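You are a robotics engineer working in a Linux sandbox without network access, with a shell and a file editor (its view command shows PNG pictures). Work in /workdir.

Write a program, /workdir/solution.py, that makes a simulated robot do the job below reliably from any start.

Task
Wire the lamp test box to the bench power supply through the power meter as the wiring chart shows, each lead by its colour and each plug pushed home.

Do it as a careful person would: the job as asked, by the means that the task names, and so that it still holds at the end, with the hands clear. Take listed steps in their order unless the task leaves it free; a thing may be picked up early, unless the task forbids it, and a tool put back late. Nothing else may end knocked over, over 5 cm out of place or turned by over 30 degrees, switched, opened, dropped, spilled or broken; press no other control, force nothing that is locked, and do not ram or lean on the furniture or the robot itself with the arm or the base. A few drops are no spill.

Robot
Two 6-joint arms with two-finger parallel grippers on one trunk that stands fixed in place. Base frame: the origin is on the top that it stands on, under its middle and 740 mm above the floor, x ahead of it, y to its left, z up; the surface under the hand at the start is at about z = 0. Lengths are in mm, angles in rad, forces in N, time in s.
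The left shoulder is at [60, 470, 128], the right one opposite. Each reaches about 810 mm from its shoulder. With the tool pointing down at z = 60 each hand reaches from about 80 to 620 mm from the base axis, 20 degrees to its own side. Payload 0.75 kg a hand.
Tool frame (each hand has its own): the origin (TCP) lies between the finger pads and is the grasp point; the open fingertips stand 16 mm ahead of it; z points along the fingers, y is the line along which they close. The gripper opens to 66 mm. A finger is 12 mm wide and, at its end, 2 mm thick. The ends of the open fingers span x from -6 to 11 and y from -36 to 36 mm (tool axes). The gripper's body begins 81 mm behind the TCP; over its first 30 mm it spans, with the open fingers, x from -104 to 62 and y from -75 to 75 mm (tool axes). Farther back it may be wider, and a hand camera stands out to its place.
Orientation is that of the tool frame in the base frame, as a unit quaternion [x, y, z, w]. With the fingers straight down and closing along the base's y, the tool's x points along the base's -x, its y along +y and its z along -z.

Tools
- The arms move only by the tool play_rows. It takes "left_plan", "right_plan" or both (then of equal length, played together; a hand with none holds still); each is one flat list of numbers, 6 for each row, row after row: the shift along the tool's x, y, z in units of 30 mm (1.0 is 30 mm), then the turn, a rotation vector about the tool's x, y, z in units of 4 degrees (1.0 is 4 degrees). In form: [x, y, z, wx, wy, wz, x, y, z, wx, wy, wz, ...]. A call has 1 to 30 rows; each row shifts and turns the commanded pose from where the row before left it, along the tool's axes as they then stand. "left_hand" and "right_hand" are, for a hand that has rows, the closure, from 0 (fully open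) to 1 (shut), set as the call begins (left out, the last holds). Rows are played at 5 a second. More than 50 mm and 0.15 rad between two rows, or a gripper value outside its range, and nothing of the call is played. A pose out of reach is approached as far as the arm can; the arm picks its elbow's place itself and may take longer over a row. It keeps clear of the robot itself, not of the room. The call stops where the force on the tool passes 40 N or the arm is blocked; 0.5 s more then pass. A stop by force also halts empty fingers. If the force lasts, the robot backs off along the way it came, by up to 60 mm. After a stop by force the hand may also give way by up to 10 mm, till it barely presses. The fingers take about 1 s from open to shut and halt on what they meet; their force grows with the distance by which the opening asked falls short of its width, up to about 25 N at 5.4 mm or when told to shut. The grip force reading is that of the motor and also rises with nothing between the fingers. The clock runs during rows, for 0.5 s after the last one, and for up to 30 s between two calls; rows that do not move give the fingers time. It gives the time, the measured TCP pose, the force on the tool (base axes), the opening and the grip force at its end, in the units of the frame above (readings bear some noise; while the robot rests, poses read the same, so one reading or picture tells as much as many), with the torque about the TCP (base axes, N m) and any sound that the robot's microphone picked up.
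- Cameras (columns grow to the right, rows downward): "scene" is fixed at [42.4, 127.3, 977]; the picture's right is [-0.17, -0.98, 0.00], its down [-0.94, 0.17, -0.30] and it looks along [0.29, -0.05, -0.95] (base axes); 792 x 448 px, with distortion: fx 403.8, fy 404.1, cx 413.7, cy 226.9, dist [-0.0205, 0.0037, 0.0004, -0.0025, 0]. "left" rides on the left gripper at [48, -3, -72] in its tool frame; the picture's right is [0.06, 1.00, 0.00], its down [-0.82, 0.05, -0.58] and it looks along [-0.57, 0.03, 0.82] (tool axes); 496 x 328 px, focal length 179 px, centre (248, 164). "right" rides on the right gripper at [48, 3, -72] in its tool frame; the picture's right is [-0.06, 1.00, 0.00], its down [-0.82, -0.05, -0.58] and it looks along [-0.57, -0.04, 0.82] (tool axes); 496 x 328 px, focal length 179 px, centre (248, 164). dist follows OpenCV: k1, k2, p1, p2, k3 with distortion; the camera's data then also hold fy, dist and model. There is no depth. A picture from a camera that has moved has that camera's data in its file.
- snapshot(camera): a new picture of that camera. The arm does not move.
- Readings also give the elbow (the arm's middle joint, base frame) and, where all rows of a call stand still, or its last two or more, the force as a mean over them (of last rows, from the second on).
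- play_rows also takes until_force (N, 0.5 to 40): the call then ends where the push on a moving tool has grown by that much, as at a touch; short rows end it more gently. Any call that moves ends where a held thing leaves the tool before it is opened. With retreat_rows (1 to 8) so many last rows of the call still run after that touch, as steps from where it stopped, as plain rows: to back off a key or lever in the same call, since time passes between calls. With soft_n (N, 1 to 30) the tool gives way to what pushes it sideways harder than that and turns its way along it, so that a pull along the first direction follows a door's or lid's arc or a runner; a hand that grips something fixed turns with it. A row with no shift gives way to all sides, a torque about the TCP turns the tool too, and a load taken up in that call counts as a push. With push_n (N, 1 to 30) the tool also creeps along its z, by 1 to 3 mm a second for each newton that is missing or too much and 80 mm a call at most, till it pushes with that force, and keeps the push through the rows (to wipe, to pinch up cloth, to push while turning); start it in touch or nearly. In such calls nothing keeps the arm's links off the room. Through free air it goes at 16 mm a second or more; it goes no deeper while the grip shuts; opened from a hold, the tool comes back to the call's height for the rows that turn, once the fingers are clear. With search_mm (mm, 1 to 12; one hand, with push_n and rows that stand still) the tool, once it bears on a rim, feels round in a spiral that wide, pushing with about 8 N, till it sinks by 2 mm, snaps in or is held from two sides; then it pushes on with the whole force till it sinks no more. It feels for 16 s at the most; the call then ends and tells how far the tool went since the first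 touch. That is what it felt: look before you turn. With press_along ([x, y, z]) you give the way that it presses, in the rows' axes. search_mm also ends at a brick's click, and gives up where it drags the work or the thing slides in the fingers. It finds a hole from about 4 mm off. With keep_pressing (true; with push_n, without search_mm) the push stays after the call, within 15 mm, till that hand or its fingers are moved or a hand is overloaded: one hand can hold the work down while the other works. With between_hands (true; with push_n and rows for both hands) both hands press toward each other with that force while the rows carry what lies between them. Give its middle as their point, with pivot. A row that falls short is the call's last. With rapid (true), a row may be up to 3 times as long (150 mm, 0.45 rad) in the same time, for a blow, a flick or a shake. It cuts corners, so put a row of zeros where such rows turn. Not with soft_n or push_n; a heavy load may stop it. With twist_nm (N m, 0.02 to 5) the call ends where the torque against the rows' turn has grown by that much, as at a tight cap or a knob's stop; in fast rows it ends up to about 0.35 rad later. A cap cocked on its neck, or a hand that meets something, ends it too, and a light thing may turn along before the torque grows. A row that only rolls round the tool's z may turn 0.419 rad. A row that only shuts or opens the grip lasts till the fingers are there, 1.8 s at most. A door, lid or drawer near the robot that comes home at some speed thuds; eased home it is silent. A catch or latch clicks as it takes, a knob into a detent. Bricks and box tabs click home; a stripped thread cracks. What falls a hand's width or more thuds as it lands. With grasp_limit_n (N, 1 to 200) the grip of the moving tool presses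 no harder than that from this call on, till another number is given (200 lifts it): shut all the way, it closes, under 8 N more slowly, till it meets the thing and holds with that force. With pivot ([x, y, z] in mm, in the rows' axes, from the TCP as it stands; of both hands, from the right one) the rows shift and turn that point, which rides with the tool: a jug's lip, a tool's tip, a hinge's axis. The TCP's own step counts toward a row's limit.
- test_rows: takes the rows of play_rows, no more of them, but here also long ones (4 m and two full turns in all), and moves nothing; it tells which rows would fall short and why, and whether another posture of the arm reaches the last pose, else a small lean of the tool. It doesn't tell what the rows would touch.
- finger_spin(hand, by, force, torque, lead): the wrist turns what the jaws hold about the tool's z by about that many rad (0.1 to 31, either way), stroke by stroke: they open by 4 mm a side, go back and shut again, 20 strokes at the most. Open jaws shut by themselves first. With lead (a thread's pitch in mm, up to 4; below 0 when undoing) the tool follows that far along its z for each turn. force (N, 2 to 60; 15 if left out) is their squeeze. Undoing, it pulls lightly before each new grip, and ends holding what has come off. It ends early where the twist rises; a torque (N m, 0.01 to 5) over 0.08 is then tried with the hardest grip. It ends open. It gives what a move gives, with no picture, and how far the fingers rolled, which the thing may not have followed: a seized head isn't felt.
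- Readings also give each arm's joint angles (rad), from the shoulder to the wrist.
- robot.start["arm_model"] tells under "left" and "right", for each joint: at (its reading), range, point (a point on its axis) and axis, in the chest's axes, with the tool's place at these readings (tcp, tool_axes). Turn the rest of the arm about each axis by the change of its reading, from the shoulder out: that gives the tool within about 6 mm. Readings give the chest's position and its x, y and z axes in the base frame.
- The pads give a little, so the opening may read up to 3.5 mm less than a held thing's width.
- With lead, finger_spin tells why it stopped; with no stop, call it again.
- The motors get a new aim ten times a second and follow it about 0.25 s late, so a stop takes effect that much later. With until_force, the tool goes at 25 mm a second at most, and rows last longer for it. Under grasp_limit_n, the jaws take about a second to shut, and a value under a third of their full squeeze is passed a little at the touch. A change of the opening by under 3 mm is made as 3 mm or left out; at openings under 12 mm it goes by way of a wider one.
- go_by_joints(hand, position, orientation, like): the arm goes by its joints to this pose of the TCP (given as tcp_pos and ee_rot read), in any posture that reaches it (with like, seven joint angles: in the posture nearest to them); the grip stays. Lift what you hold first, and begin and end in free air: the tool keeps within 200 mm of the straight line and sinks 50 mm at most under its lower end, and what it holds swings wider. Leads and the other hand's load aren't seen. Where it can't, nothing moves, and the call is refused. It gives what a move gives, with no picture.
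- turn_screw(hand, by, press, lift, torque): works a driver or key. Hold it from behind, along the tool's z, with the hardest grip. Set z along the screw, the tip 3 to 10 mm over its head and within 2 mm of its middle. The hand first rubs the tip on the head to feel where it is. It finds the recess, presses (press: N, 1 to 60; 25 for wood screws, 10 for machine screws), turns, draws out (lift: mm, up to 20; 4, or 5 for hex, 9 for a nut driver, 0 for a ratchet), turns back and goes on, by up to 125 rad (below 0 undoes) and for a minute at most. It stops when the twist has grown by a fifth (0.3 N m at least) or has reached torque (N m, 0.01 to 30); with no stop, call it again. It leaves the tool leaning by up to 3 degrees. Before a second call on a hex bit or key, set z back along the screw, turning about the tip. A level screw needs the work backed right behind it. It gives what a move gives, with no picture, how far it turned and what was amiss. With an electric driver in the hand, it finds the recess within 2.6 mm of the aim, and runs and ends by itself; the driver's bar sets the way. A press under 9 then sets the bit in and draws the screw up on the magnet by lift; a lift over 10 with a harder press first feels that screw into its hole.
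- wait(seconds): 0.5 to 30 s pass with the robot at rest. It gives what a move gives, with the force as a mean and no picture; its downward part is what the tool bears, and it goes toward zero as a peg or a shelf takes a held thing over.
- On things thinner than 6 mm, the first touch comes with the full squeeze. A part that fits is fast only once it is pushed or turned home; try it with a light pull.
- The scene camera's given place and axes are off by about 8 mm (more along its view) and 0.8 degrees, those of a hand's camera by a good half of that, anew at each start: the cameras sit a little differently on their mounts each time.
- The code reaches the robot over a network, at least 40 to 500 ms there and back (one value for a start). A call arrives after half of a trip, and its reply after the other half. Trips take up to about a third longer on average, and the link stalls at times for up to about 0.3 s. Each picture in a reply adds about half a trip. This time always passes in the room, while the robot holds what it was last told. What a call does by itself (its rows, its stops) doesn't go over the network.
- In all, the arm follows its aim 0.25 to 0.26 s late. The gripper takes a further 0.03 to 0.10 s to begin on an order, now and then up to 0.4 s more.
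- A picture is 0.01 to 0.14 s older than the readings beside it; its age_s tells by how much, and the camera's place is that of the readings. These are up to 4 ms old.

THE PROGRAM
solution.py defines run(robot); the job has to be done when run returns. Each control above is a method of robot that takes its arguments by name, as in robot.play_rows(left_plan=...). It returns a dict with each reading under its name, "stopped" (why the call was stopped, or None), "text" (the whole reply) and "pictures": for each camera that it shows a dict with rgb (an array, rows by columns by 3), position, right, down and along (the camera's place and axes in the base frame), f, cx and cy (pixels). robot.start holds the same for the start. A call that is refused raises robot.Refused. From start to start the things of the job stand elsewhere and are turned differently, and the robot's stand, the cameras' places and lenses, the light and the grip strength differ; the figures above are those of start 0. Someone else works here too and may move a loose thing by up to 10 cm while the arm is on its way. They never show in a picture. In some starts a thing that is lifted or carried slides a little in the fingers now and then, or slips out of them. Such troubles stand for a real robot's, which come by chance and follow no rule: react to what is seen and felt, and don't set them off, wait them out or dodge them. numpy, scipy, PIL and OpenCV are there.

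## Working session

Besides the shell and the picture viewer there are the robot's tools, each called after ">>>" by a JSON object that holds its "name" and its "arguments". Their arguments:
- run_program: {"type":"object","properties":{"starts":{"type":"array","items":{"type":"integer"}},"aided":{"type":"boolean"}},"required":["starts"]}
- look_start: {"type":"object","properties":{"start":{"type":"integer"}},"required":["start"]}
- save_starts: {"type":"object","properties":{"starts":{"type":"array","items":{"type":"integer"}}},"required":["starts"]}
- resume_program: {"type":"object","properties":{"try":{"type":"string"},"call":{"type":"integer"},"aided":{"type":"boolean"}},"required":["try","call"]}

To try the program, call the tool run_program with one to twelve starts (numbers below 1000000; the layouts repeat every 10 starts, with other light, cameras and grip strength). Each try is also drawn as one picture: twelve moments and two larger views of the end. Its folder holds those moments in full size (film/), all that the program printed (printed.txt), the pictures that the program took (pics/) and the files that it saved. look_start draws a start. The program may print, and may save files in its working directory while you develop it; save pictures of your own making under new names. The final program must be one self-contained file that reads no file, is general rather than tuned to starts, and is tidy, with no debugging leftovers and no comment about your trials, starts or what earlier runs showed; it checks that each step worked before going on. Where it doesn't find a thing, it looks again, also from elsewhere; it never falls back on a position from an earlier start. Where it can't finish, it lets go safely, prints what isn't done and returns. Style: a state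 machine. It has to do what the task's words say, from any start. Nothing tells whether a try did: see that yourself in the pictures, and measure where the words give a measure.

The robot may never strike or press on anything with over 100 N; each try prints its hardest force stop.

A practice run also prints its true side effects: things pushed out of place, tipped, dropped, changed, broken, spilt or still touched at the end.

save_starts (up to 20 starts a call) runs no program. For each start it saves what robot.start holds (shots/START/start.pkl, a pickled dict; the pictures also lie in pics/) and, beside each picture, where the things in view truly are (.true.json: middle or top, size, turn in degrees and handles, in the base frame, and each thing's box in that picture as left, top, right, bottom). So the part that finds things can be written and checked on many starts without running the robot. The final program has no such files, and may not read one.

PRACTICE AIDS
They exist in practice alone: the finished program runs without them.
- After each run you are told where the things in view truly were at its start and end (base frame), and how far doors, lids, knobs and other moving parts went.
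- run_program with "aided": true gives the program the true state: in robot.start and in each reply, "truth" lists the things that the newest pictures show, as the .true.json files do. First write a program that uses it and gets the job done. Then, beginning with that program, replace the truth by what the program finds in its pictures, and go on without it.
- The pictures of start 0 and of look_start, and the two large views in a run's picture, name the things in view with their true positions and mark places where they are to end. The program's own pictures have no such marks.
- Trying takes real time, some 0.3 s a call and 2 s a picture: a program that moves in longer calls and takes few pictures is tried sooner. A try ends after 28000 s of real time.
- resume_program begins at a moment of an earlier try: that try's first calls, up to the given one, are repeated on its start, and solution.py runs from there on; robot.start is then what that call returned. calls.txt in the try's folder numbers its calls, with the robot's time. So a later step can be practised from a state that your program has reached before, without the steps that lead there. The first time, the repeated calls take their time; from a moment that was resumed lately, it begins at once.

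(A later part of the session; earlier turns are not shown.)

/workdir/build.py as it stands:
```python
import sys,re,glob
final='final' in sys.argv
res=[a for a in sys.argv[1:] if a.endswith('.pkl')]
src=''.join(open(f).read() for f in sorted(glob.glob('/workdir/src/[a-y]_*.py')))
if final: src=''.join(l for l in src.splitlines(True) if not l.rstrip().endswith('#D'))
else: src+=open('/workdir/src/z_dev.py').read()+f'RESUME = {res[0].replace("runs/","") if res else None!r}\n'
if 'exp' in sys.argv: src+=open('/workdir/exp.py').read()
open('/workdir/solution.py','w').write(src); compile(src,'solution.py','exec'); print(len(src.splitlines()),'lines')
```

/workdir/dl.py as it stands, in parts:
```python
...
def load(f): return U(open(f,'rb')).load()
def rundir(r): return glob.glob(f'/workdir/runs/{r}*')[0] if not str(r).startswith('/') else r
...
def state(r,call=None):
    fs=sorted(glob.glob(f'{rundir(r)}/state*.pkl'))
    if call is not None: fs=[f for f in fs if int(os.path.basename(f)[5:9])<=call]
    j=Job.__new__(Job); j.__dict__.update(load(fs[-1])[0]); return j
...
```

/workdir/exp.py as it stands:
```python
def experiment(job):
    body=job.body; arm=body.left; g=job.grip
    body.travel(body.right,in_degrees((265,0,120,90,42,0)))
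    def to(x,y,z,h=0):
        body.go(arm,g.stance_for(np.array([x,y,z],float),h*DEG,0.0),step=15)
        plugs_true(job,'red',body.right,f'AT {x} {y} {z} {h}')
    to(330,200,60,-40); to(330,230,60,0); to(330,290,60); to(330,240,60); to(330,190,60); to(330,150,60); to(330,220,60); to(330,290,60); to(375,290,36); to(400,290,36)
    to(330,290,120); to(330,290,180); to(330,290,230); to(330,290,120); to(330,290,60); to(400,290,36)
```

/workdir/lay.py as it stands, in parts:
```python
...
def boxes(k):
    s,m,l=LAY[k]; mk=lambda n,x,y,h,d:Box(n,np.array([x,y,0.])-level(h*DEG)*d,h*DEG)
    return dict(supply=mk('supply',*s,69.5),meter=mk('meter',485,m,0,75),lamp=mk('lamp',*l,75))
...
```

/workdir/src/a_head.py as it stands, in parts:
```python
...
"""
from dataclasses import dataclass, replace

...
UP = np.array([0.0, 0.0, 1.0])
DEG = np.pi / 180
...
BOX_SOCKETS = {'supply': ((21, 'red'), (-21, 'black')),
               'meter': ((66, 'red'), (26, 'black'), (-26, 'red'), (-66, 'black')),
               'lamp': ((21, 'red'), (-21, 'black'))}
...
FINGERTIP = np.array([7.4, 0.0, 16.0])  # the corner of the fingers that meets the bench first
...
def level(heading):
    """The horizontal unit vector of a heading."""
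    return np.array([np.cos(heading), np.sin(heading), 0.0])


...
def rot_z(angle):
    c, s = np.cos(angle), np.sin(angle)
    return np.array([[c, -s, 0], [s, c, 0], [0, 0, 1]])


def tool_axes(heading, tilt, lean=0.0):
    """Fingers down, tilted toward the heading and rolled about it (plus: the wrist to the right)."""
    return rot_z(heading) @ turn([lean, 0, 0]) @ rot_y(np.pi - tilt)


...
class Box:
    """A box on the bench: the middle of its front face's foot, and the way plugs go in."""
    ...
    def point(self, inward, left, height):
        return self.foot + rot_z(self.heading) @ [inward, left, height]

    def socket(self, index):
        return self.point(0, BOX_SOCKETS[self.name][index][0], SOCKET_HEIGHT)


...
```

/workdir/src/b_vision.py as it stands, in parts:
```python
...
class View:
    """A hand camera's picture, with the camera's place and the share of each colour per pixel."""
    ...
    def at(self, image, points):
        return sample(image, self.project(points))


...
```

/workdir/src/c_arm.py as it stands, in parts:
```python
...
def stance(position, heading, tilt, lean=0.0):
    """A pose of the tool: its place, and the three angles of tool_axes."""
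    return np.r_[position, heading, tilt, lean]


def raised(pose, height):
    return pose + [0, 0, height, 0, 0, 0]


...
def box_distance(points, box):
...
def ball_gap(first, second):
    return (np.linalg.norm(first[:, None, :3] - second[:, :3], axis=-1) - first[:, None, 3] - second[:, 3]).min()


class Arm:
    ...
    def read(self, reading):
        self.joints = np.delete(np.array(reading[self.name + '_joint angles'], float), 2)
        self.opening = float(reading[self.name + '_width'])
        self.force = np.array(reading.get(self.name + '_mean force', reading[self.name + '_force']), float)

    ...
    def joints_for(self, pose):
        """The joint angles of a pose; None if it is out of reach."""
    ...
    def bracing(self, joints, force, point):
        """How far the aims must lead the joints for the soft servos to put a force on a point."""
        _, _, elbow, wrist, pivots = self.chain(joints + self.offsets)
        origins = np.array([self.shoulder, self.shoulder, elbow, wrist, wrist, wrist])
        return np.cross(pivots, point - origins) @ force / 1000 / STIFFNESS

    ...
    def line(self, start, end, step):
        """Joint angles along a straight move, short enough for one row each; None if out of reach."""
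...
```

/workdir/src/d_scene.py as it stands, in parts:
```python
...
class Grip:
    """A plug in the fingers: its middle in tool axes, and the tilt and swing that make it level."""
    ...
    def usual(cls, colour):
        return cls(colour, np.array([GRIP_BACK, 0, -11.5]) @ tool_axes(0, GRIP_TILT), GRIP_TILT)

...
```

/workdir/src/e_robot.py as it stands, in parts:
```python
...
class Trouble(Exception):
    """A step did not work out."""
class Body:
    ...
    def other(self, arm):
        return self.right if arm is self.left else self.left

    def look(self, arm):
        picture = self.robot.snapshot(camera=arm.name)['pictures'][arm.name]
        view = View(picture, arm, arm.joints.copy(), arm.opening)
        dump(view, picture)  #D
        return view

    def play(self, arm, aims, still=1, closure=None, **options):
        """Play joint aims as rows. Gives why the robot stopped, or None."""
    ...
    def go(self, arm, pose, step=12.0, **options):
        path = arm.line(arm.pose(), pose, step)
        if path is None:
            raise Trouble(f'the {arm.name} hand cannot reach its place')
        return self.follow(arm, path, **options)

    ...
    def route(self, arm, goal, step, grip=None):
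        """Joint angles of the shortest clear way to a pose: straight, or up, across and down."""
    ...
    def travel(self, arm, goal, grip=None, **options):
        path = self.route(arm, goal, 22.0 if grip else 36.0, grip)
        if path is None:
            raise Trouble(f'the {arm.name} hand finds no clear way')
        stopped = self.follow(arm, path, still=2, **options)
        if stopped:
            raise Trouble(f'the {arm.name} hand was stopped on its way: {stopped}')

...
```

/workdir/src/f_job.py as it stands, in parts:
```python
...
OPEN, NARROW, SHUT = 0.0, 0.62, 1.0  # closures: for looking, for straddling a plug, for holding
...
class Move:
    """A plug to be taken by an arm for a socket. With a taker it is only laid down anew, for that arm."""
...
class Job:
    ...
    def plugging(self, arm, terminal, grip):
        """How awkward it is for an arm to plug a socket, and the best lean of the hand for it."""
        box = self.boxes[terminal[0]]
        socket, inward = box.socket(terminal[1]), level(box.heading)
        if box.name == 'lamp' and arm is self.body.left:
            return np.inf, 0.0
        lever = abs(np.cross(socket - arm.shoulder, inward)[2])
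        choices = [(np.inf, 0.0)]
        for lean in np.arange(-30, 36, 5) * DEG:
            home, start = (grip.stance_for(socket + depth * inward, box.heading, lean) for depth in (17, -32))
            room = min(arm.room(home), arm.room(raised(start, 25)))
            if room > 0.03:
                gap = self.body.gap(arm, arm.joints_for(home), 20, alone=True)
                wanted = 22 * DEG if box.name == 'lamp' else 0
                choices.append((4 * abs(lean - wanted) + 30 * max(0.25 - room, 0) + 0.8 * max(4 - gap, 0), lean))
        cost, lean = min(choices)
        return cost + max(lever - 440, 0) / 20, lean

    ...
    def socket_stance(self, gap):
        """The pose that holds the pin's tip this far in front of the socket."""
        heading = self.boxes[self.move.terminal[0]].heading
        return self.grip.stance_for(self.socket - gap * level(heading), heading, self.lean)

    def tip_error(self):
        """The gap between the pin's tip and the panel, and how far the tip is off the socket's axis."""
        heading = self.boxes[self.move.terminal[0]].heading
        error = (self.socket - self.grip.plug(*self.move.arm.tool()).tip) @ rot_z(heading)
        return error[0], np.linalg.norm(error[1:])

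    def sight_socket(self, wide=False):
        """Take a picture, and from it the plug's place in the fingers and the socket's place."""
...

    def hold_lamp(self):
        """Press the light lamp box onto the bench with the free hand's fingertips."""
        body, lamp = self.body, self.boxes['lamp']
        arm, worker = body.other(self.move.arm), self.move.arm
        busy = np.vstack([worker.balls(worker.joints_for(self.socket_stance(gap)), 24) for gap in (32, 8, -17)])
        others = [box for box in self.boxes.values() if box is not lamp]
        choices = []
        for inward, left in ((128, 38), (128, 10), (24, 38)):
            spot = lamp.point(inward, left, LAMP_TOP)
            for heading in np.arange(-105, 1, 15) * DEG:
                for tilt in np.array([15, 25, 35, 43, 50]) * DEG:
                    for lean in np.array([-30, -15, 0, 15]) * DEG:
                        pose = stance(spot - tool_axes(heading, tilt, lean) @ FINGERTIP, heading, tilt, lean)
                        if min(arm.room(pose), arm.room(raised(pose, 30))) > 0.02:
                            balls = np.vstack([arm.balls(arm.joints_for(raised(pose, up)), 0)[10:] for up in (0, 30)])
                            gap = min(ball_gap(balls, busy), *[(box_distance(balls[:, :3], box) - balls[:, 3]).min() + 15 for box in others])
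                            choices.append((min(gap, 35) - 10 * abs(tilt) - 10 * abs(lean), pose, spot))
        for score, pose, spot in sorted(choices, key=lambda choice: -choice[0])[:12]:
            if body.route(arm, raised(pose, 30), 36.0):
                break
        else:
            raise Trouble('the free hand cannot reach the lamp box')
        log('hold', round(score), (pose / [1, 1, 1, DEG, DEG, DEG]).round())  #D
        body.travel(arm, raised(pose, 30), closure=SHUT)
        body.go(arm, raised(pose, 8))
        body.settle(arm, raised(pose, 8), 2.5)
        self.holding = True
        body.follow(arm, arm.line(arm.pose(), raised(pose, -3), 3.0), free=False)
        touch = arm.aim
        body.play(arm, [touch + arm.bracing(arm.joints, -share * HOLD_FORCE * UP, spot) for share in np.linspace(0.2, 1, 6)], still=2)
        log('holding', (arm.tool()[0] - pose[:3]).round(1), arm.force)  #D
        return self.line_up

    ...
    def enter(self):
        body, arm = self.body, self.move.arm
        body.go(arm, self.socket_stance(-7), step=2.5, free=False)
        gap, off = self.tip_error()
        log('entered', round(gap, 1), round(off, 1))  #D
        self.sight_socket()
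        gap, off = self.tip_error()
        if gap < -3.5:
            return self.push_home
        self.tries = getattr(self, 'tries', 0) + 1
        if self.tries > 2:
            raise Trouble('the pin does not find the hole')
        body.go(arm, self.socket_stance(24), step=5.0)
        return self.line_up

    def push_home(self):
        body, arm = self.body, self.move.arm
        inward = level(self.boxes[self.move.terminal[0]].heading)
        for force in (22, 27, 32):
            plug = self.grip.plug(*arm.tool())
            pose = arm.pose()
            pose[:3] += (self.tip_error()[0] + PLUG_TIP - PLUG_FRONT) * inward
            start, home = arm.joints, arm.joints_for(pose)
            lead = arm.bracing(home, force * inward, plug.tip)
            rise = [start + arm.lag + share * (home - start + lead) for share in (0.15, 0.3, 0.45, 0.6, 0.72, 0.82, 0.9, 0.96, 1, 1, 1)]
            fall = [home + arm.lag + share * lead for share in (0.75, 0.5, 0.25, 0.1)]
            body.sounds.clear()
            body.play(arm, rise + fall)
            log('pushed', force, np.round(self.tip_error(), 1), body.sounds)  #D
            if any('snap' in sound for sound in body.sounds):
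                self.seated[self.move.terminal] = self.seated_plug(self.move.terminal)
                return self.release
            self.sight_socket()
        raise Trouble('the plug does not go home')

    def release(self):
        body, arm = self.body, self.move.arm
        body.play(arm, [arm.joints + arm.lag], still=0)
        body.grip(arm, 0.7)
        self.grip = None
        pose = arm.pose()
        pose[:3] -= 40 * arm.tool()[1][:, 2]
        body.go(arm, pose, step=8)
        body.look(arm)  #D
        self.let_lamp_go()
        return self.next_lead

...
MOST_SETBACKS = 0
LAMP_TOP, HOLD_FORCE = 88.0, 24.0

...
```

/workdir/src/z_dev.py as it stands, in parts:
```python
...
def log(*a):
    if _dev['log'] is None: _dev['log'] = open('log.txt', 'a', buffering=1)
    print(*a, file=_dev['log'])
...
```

```bash
cd /workdir && cat > sm.py <<'E'
import sys,glob,re
for r in sys.argv[1:]:
  for d in sorted(glob.glob(f'/workdir/runs/{r}*')):
    print('#####',d[14:]); L=open(d+'/log.txt').read().splitlines(); last=''; out=''
    for l in L:
        if l.startswith('== '): call=l.split()[3]
        if l.startswith('   tip error'): last=re.sub(r' +',' ',l[13:])
        if l.startswith('move '): print(out); out=f'@{call} '+re.sub(r' +',' ',l[5:]).replace('tilt 24 ','').replace('. ',' ').replace(' 6.]',']')
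        elif l.startswith('entered'): out+=f' | {last}>{l.split()[1]}'
        elif l.startswith('pushed'): out+=' P'+l.split()[1]+('!' if 'snap' in l else re.sub(r' +',' ',l[9:].replace('[]','')))
        elif l.startswith(('TROUBLE','lay','hold ','NOTE')): out+=' '+re.sub(r' +',' ',l)
        elif 'stopped' in l or 'heard: pop' in l or 'thud' in l: out+=' {'+l.split()[1]+':'+l[l.index(' w ')+8:][:75]+'}'
        elif l.startswith(('Traceback','  File')) or 'Error' in l: out+='\n'+l
    print(out)
E
python sm.py 019; awk '/^== hold_lamp/{c++} c==1' runs/019_start0/log.txt | grep -v "moved\|^collar\|\* " | head -48 | cut -c1-170
```

```text
##### 019_start0

@40 red left ('supply', 0) [313 153] lean 0 cost -7.7 | [ 2.5 0.5 -0. ]>-4.7 P22!
@70 red left ('meter', 0) [329 223] lean 8 cost 0.9 | [ 2.4 -0.6 -0.2]>-3.9 P22!
@100 yellow right ('lamp', 0) [335 57] lean -16 cost -9.4 hold 26 [498. -35. 105. -75. 35. 0.] | [ 3.6 0.3 -0.2]>-4.9 P22!
@141 yellow left ('meter', 2) [285 39] lean 0 cost 0.0 | [3.1 0.3 0.2]>-2.4 | [ 3.6 -0.2 -0.5]>-5.3 P22!
@182 black left ('supply', 1) [238 189] lean 0 cost -8.4 | [2.3 0.9 0.1]>-5.4 P22!
@212 black left ('meter', 1) [198 176] lean 0 cost 0.0 | [2.7 0.9 0.3]>-5.1 P22!
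@242 blue right ('lamp', 1) [222 4] lean 0 cost -10.2 hold 27 [496. -36. 105. -45. 35. 0.] | [3.6 0.2 0.2]>-3.3 | [ 4. -1.5 -0.1]>-3.5 P22 [-31.2 9.5]  P27 [-39.3 24.4]  P32 [-34.5 31.8]  TROUBLE push_home the plug does not go home
== hold_lamp call 114 t 195.3 real 183
hold 26 [498. -35. 105. -75.  35.   0.]
      . 115 l [500.  -33.2 122.3] lead [  6  -9   5  12  -5 -11] F [-10.22   9.66  -2.12] w 0.0
      . 116 l [498.  -35.  105.4] lead [  6 -43  34  14 -18 -13] F [ 14.5 -13.4   1.3] w 0.0
      . 117 l [497.4 -34.7 109. ] lead [  6 -47  36  12 -21  -9] F [ 11.6 -10.8   0.4] w 0.0
      . 118 l [498.7 -33.8 110.2] lead [  6 -41  30  16 -15  -3] F [ 13.1 -12.2   1.1] w 0.0
      . 119 l [497.9 -35.1 105.3] lead [  6 -39  37  19 -21 -12] F [ 12.7 -11.3   1.9] w 0.0
      . 120 l [497.4 -35.2 105. ] lead [  6  29  61 -10   4  -5] F [ 7.1  -7.03 20.04] w 0.0
holding [-0.4 -0.4 -0.3] [ 7.1  -7.03 20.04]
== line_up call 120 t 208.1 real 195
      . 121 r [311.8 -48.9  51.2] lead [ -8  10 -12  23   2 -32] F [-2.9 -5.1  1.2] w 10.5
   tip error [19.9 -1.3  0.1]
   true plug [325.0, -43.0, 37.0] -1 mine [321.  -43.8  37.2] -0.3 socket [367.7 -47.9  37.2]
      . 123 r [320.9 -50.7  51.4] lead [ -3  11 -10   3   3  -6] F [-2.8 -5.6  0.6] w 10.5
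   tip error [10.8 -0.1  0.2]
   true plug [334.0, -45.0, 37.0] -2 mine [330.1 -45.6  37.4] -0.3 socket [367.9 -47.7  37.4]
      . 125 r [326.  -51.4  50.3] lead [ -3  10 -14   7   9  -5] F [-4.  -5.2  0.6] w 10.5
   tip error [5.9 0.3 0.4]
   true plug [339.0, -45.0, 36.0] -1 mine [335.3 -46.4  36.4] 0.1 socket [368.1 -48.   36.8]
      . 127 r [327.9 -51.8  50. ] lead [ -6   9 -14  17   3 -21] F [-3.6 -5.5 -0.4] w 10.5
   tip error [ 3.6  0.3 -0.2]
   true plug [341.0, -45.0, 37.0] -1 mine [337.2 -46.9  36. ] -0.0 socket [367.8 -48.5  35.8]
== enter call 128 t 215.8 real 206
      . 129 r [336.6 -51.6  50.3] lead [ -9  11 -13   6  -3 -12] F [-4.6 -7.  -0.3] w 10.5
entered -4.9 0.8
   tip error [-4.9 -0.7 -0.3]
   true plug [349.0, -45.0, 37.0] -1 mine [345.8 -46.5  36.3] -0.3 socket [367.8 -48.5  35.8]
== push_home call 130 t 218.4 real 209
      . 131 r [352.  -52.7  50.7] lead [-11   4  -4  -5  -8  -1] F [-5.5 -5.3  2.5] w 10.5 heard: snap
pushed 22 [-20.3   0.6] ['heard: snap']
== release call 131 t 222.9 real 215
      . 132 r [351.8 -52.7  50. ] lead [ -5   6  -9   6  -7 -12] F [ -7.8 -11.1   3.1] w 10.5
      . 133 r [353.7 -50.5  51.3] lead [-3  4 -4  5  1 -9] F [-4.11 -5.66  1.05] w 19.5
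      . 134 r [339.3 -61.8  82.3] lead [  4 -16   4   9   7 -14] F [ 3.2  6.2 -2.9] w 19.5
      . 136 l [496.1 -35.5 106.8] lead [  6 -36  29  14 -18  -6] F [10.6 -9.2  0.3] w 0.0
      . 137 l [496.  -35.6 142. ] lead [  6 -13  -4   7   1   2] F [-8.6  7.7 -3.7] w 0.0
      . 138 l [267.2 398.8 219.5] lead [ 2 -1  6 -2  6  5] F [ 3.55 -1.72  2.65] w 0.0
== next_lead call 138 t 235.4 real 225
== find_plugs call 138 t 235.4 real 225
      . 139 r [ 265.2 -399.8  216.3] lead [ 14  11 -26 -21  12  11] F [-0.29  0.68 -3.31] w 19.5
      . 140 l [293.2  53.2 143.7] lead [ 0 -3 -4  8 -1  5] F [-4.31  7.93 -2.18] w 65.9
found yellow [(array([285.,  39.,   6.]), 46, 1.03, 0.0)]
== choose_move call 141 t 242.1 real 229
move yellow left ('meter', 2)  [285.  39.   6.] tilt 24 lean 0 cost 0.0
== pick call 141 t 242.1 real 229
      . 142 l [283.6  37.9  70.8] lead [ 5 -3  0  7 -2  5] F [-2.22  7.26  0.03] w 25.4
plug [286.2  40.1   6. ] 46.2 1.07 clutter 0.0
      . 144 l [283.2  33.1  45.1] lead [  5  -9  21   9 -15   5] F [ 0.9 -1.6  2.5] w 25.4
```

View /workdir/runs/019_start0/film.png

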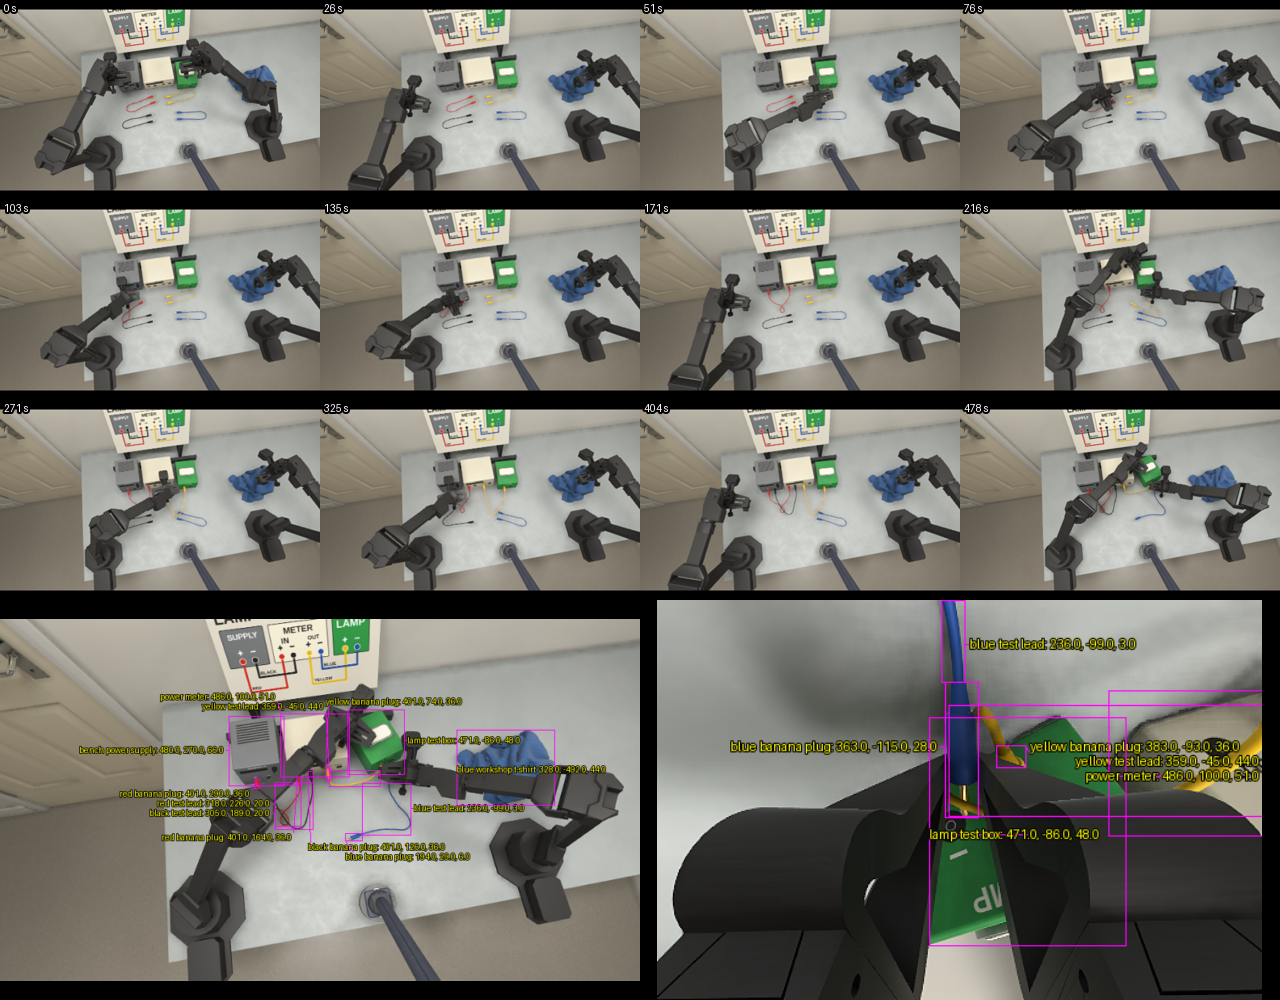

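```bash
cd /workdir && cat > t11.py <<'E'
from dl import *
j=state('013'); arms={'left':j.body.left,'right':j.body.right}; b=j.boxes['lamp']; out=[]
for n in (1,7,17,19):
    d=load(f"{rundir('013')}/v{n:03d}.pkl"); v=View(d['picture'],arms[d['arm'].name],d['joints'],d['opening'])
    I,L=np.meshgrid(np.arange(170,-20,-.5),np.arange(80,-80,-.5),indexing='ij')
    P=b.foot+np.stack([I,L,I*0+88],-1)@rot_z(b.heading).T
    im=np.nan_to_num(v.at(v.rgb,P))[:,:,::-1].astype(np.uint8).copy()
    for i in range(0,151,25): cv2.line(im,(0,(170-i)*2),(320,(170-i)*2),(255,0,255),1)
    for l in range(-60,61,20): cv2.line(im,((80-l)*2,0),((80-l)*2,380),(255,0,255),1)
    out.append(im)
cv2.imwrite('tmp/a.png',np.hstack(out))
E
python t11.py; sed -n 1,30p lay.py | cut -c1-220; awk '/^== hold_lamp/{c++} c==2' runs/019_start0/log.txt | grep -v "moved\|^collar\|\* " | cut -c1-150 | awk 'NR<10 || /pushed|push_home/'
```

```text
import sys; sys.path.insert(0,'/workdir')
import pickle,glob,time
for f in ('a_head','b_vision','c_arm'): exec(open(f'/workdir/src/{f}.py').read())
np.set_printoptions(suppress=True,linewidth=200)
st=pickle.load(open('/workdir/shots/0/start.pkl','rb'))
L,R=Arm('left',st),Arm('right',st)
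LAY={0:((479,270,0),100,(446,-70,-3)),1:((479,320,0),150,(475,-17,-1)),2:((479,220,0),50,(476,-125,-3)),3:((479,320,0),150,(485,-15,0)),4:((468,227,-1),50,(485,-115,0)),5:((442,273,0),100,(485,-65,0)),9:((466,231,6),50,(
def boxes(k):
    s,m,l=LAY[k]; mk=lambda n,x,y,h,d:Box(n,np.array([x,y,0.])-level(h*DEG)*d,h*DEG)
    return dict(supply=mk('supply',*s,69.5),meter=mk('meter',485,m,0,75),lamp=mk('lamp',*l,75))
TIP=np.array([-(34.5*np.cos(22*DEG))+11.6*np.sin(22*DEG),0,34.5*np.sin(22*DEG)+11.6*np.cos(22*DEG)])
def ins(b,i,lean,gap=-17,tilt=22*DEG): 
    return stance(b.socket(i)-gap*level(b.heading)-tool_axes(b.heading,tilt,lean)@TIP,b.heading,tilt,lean)
if __name__=='__main__':
  print(L.pose().round(2),L.tool()[0].round(1),np.abs(L.joints_for(L.pose())-L.joints).max())
  for k in LAY:
    B=boxes(k); out=[]
    for n,i,arm in (('supply',0,L),('supply',1,L),('meter',3,L),('meter',3,R),('meter',2,R),('lamp',0,R)):
        o=[]
        for lean in (0,15,30):
            p=ins(B[n],i,-arm.side*lean*DEG); q=arm.joints_for(p)
            if q is None: o.append('--'); continue
            br=arm.bracing(q,25*level(B[n].heading),B[n].socket(i)); o.append('%.0f/%.1f/%.0f'%(clearance(arm,q,24,B.values()),arm.room(p),np.linalg.norm(arm.tool(q+br)[0]-p[:3])))
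        out.append(f'{n[0]}{i}{arm.name[0]} '+' '.join(o))
    print(k,' | '.join(out))
    lamp=B['lamp']
    for i in (0,1):
        best=[]
        for lean in (10,25,35):
            q=R.joints_for(ins(lamp,i,lean*DEG)); ob=np.vstack([R.balls(q,24),R.balls(R.joints_for(ins(lamp,i,lean*DEG,20)),12)])
== hold_lamp call 256 t 427.6 real 414
hold 27 [496. -36. 105. -45.  35.   0.]
      . 257 l [499.1 -34.8 123.5] lead [ 4 -9  4  8 -7 -6] F [-8.76 10.47 -1.96] w 0.0
      . 258 l [497.4 -35.6 105.8] lead [  5 -42  32   7 -21   1] F [ 11.  -12.8   1. ] w 0.0
      . 259 l [495.6 -35.5 111.5] lead [  4 -40  26   8 -18   6] F [ 11.7 -10.9   1.3] w 0.0
      . 260 l [495.7 -36.  104.5] lead [  3 -20  22   3 -14   5] F [ 6.1 -8.   2.9] w 0.0
      . 261 l [496.5 -35.8 105.4] lead [ 5 49 48  5 22  6] F [ 4.73 -5.54 22.13] w 0.0
holding [ 0.1 -0.3  0.1] [ 4.73 -5.54 22.13]
== line_up call 261 t 439.2 real 436
== push_home call 282 t 463.2 real 488
pushed 22 [-31.2   9.5] []
pushed 27 [-39.3  24.4] []
pushed 32 [-34.5  31.8] []
TROUBLE push_home the plug does not go home
```

View /workdir/tmp/a.png

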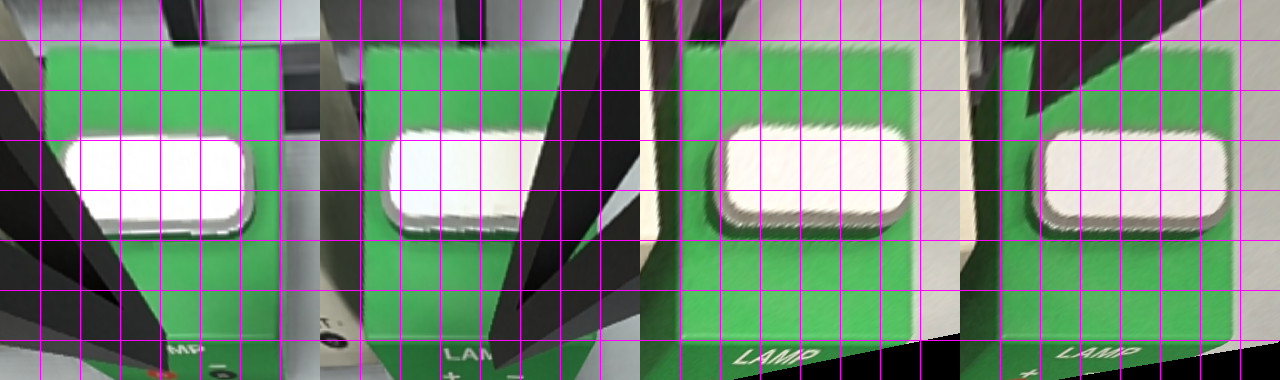

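```bash
cd /workdir && python - <<'E'
p='src/f_job.py'; s=open(p).read()
a=s.index("    def hold_lamp("); b=s.index("        log('hold', ")
s=s[:a]+'''    def holds(self):
        """Poses of the free hand with its fingertips on the lamp box's top, beside the lens, the best first.
        The nearer they are to the line of the push, the less the box can turn about them."""
        body, lamp, worker = self.body, self.boxes['lamp'], self.move.arm
        arm, line = body.other(worker), BOX_SOCKETS['lamp'][self.move.terminal[1]][0]
        busy = np.vstack([worker.balls(worker.joints_for(self.socket_stance(gap)), 24) for gap in (32, 8, -17)])
        others = [box for box in self.boxes.values() if box is not lamp]
        choices = []
        for inward, left in itertools.product((20, 36, 116), range(line, 46, 12)):
            spot = lamp.point(inward, left, LAMP_TOP)
            for angles in itertools.product(range(-105, -14, 15), (15, 25, 35, 43, 50, 57), (-30, -15, 0, 15)):
                angles = np.array(angles) * DEG
                pose = stance(spot - tool_axes(*angles) @ FINGERTIP, *angles)
                room = min(arm.room(pose), arm.room(raised(pose, 25)))
                if room > 0.03:
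                    balls = np.vstack([arm.balls(arm.joints_for(raised(pose, up)), 0)[10:] for up in (0, 25)])
                    gap = min(ball_gap(balls, busy), *[(box_distance(balls[:, :3], box) - balls[:, 3]).min() + 12 for box in others])
                    if gap > 12:
                        cost = (left - line) + max(30 - gap, 0) + 150 * max(0.2 - room, 0) + 10 * (angles[1] + abs(angles[2]))
                        choices.append((cost, pose, spot, gap, room))
        return sorted(choices, key=lambda choice: choice[0])

    def hold_lamp(self):
        """Press the light lamp box onto the bench with the free hand's fingertips."""
        body, arm = self.body, self.body.other(self.move.arm)
        for score, pose, spot, *_ in self.holds()[:20]:
            if body.route(arm, raised(pose, 25), 36.0):
                break
        else:
            raise Trouble('the free hand cannot reach the lamp box')
'''+s[b:]
s=s.replace("body.travel(arm, raised(pose, 30), closure=SHUT)","body.travel(arm, raised(pose, 25), closure=SHUT)")
open(p,'w').write(s)
p='src/a_head.py'; s=open(p).read()
s=s.replace("from dataclasses import","import itertools\nfrom dataclasses import")
open(p,'w').write(s)
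E
cat >> dl.py <<'E'
LAY={0:((479,270,0),100,(446,-70,-3)),1:((479,320,0),150,(475,-17,-1)),2:((479,220,0),50,(476,-125,-3)),3:((479,320,0),150,(485,-15,0)),4:((468,227,-1),50,(485,-115,0)),5:((442,273,0),100,(485,-65,0)),9:((466,231,6),50,(443,-154,-27))}
def layboxes(k):
    s,m,l=LAY[k]; mk=lambda n,x,y,h,d:Box(n,np.array([x,y,0.])-level(h*DEG)*d,h*DEG)
    return dict(supply=mk('supply',*s,69.5),meter=mk('meter',485,m,0,75),lamp=mk('lamp',*l,75))
E
cat > t12.py <<'E'
from dl import *
import time
def strength(h,line,N=24,W=12,mu=.7,Fh=10):
    feet=np.array([[12,48],[12,-48],[135,48],[135,-48.]]); A=np.vstack([np.ones(4),feet.T])
    n=np.linalg.pinv(A)@(W*np.array([1,75,0])+N*np.array([1,*h])+[0,20*36-Fh*88,0]); n=n.clip(0); n*=(N+W)/n.sum()
    c=np.stack(np.meshgrid(np.r_[np.arange(-100,250,4.)],np.r_[np.arange(-300,300,4.)+.5,5000]),-1).reshape(-1,2)
    return ((mu*np.linalg.norm(c[:,None]-feet,axis=2)@n+Fh*np.linalg.norm(c-h,axis=1))/abs(c[:,1]-line)).min()
print('failed',strength(np.array([128,38]),-21,17,Fh=7),'ok',strength(np.array([128,38]),21,17,Fh=7))
for i in (20,36,116): print(i,[round(strength(np.array([i,l]),-21)) for l in range(-21,46,12)])
j=state('019',40); j.body.seated.clear()
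for a in (j.body.left,j.body.right): a.offsets*=0
for k in LAY:
    j.boxes.update(layboxes(k))
    for idx in (0,1):
        j.move=Move(j.body.right,None,0,0,0,('lamp',idx)); j.grip=Grip.usual('red'); j.socket=j.boxes['lamp'].socket(idx); o=[]
        for lean in (10,22,32):
            j.lean=lean*DEG; t=time.time(); H=j.holds()
            if H: c,p,s,g,r=H[0]; o.append(f"c{c:.0f} {((s-j.boxes['lamp'].foot)@rot_z(j.boxes['lamp'].heading))[:2].round()} {(p[3:]/DEG).round()} g{g:.0f} r{r:.2f}")
            else: o.append('none')
        print(k,idx,' | '.join(o).replace('.  ',' ').replace('. ',' '),round(time.time()-t,1))
E
python t12.py
```

```text
failed 16.9820832695079 ok 27.21690352589873
20 [35, 33, 30, 26, 23, 21]
36 [35, 34, 32, 29, 26, 23]
116 [35, 34, 32, 29, 26, 23]
0 0 c13 [116 21.] [-30 25 -30.] g26 r0.20 | c9 [116 21.] [-90 35 15.] g32 r0.29 | c6 [36 21.] [-105  35   0.] g34 r0.29 0.8
0 1 c21 [116 -21.] [-90 43 15.] g23 r0.17 | c12 [116 -21.] [-45 43 -15.] g28 r0.29 | c8 [116 -21.] [-60 43  0.] g30 r0.21 1.4
1 0 c9 [116 21.] [-15 15 -30.] g29 r0.20 | c6 [116 21.] [-75 35  0.] g34 r0.29 | c6 [36 21.] [-105  35   0.] g35 r0.44 0.8
1 1 c16 [116 -21.] [-60 43 -15.] g24 r0.32 | c10 [116 -21.] [-15 25 -30.] g34 r0.26 | c8 [ 36 -21.] [-30 15 -30.] g34 r0.32 1.6
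2 0 c40 [20 33.] [-60 35 -30.] g14 r0.27 | c20 [36 21.] [-105  43  15.] g20 r0.23 | c17 [20 21.] [-90 43  0.] g21 r0.25 0.5
2 1 c47 [116 -9.] [-45 57 -15.] g14 r0.16 | c28 [ 20 -21.] [-75 50 -15.] g13 r0.21 | c21 [ 36 -21.] [-60 50 -15.] g20 r0.31 0.8
3 0 c13 [116 21.] [-105  35  15.] g27 r0.19 | c6 [116 21.] [-75 35  0.] g34 r0.23 | c6 [36 21.] [-105  35   0.] g34 r0.38 0.9
3 1 c17 [116 -21.] [-60 43 -15.] g23 r0.25 | c11 [116 -21.] [-45 43 -15.] g29 r0.39 | c8 [ 36 -21.] [-30 15 -30.] g34 r0.25 1.6
4 0 c39 [36 33.] [-105  43  15.] g13 r0.33 | c19 [36 21.] [-105  43  15.] g21 r0.24 | c15 [20 21.] [-90 43  0.] g23 r0.26 0.5
4 1 c50 [36 3.] [-45 35 -30.] g17 r0.19 | c36 [ 20 -21.] [-60 43 -30.] g16 r0.13 | c21 [ 20 -21.] [-60 50 -15.] g20 r0.28 0.9
5 0 c18 [116 21.] [-90 43 15.] g22 r0.24 | c14 [116 21.] [-60 43  0.] g24 r0.32 | c10 [36 21.] [-15 15 -30.] g28 r0.40 0.7
5 1 c35 [36 -9.] [-60 35 -30.] g18 r0.21 | c18 [ 36 -21.] [-105  43  15.] g22 r0.30 | c14 [ 36 -21.] [-90 43  0.] g24 r0.20 1.2
9 0 none | c39 [20 33.] [-75 43 -30.] g15 r0.25 | c27 [20 21.] [-60 35 -30.] g15 r0.23 0.5
9 1 c69 [20 15.] [-75 43 -30.] g14 r0.17 | c51 [20 -9.] [-90 50 -15.] g15 r0.12 | c26 [ 20 -21.] [-90 57 -15.] g17 r0.27 0.8
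```

```bash
cd /workdir && python - <<'E'
p='src/f_job.py'; s=open(p).read()
s=s.replace("wanted = 22 * DEG if","wanted = 30 * DEG if").replace("(20, 36, 116)","(20, 34, 120)")
s=s.replace("choices.append((cost, pose, spot, gap, room))","choices.append((cost, pose, spot))").replace("for score, pose, spot, *_ in","for score, pose, spot in")
s=s.replace("""        touch = arm.aim
        body.play(arm, [touch + arm.bracing(arm.joints, -share * HOLD_FORCE * UP, spot) for share in np.linspace(0.2, 1, 6)], still=2)
""","""        lead = arm.bracing(arm.joints, -HOLD_FORCE * (UP + 0.25 * level(self.boxes['lamp'].heading)), spot)
        body.play(arm, np.linspace(arm.aim, arm.aim + lead, 7)[1:], still=2)
""")
s=s.replace("88.0, 24.0","88.0, 26.0")
a=s.index("        body.go(arm, self.socket_stance(-7)"); b=s.index("        self.tries = getattr")
s=s[:a]+'''        for depth, least in ((7, 1.5), (11, 5.5)):
            body.go(arm, self.socket_stance(-depth), step=2.5, free=False)
            gap, off = self.tip_error()
            log('entered', round(gap, 1), round(off, 1))  #D
            if gap < -5.5:
                self.tries = 0
                return self.push_home
            if gap > -least:
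                break
        self.sight_socket()
'''+s[b:]
s=s.replace("        body.look(arm)  #D\n","")
s=s.replace("""                return self.release
            self.sight_socket()""","""                return self.release
            if self.tip_error()[0] < -25:
                break
            self.sight_socket()""")
open(p,'w').write(s)
E
python build.py
```

```text
1514 lines
```

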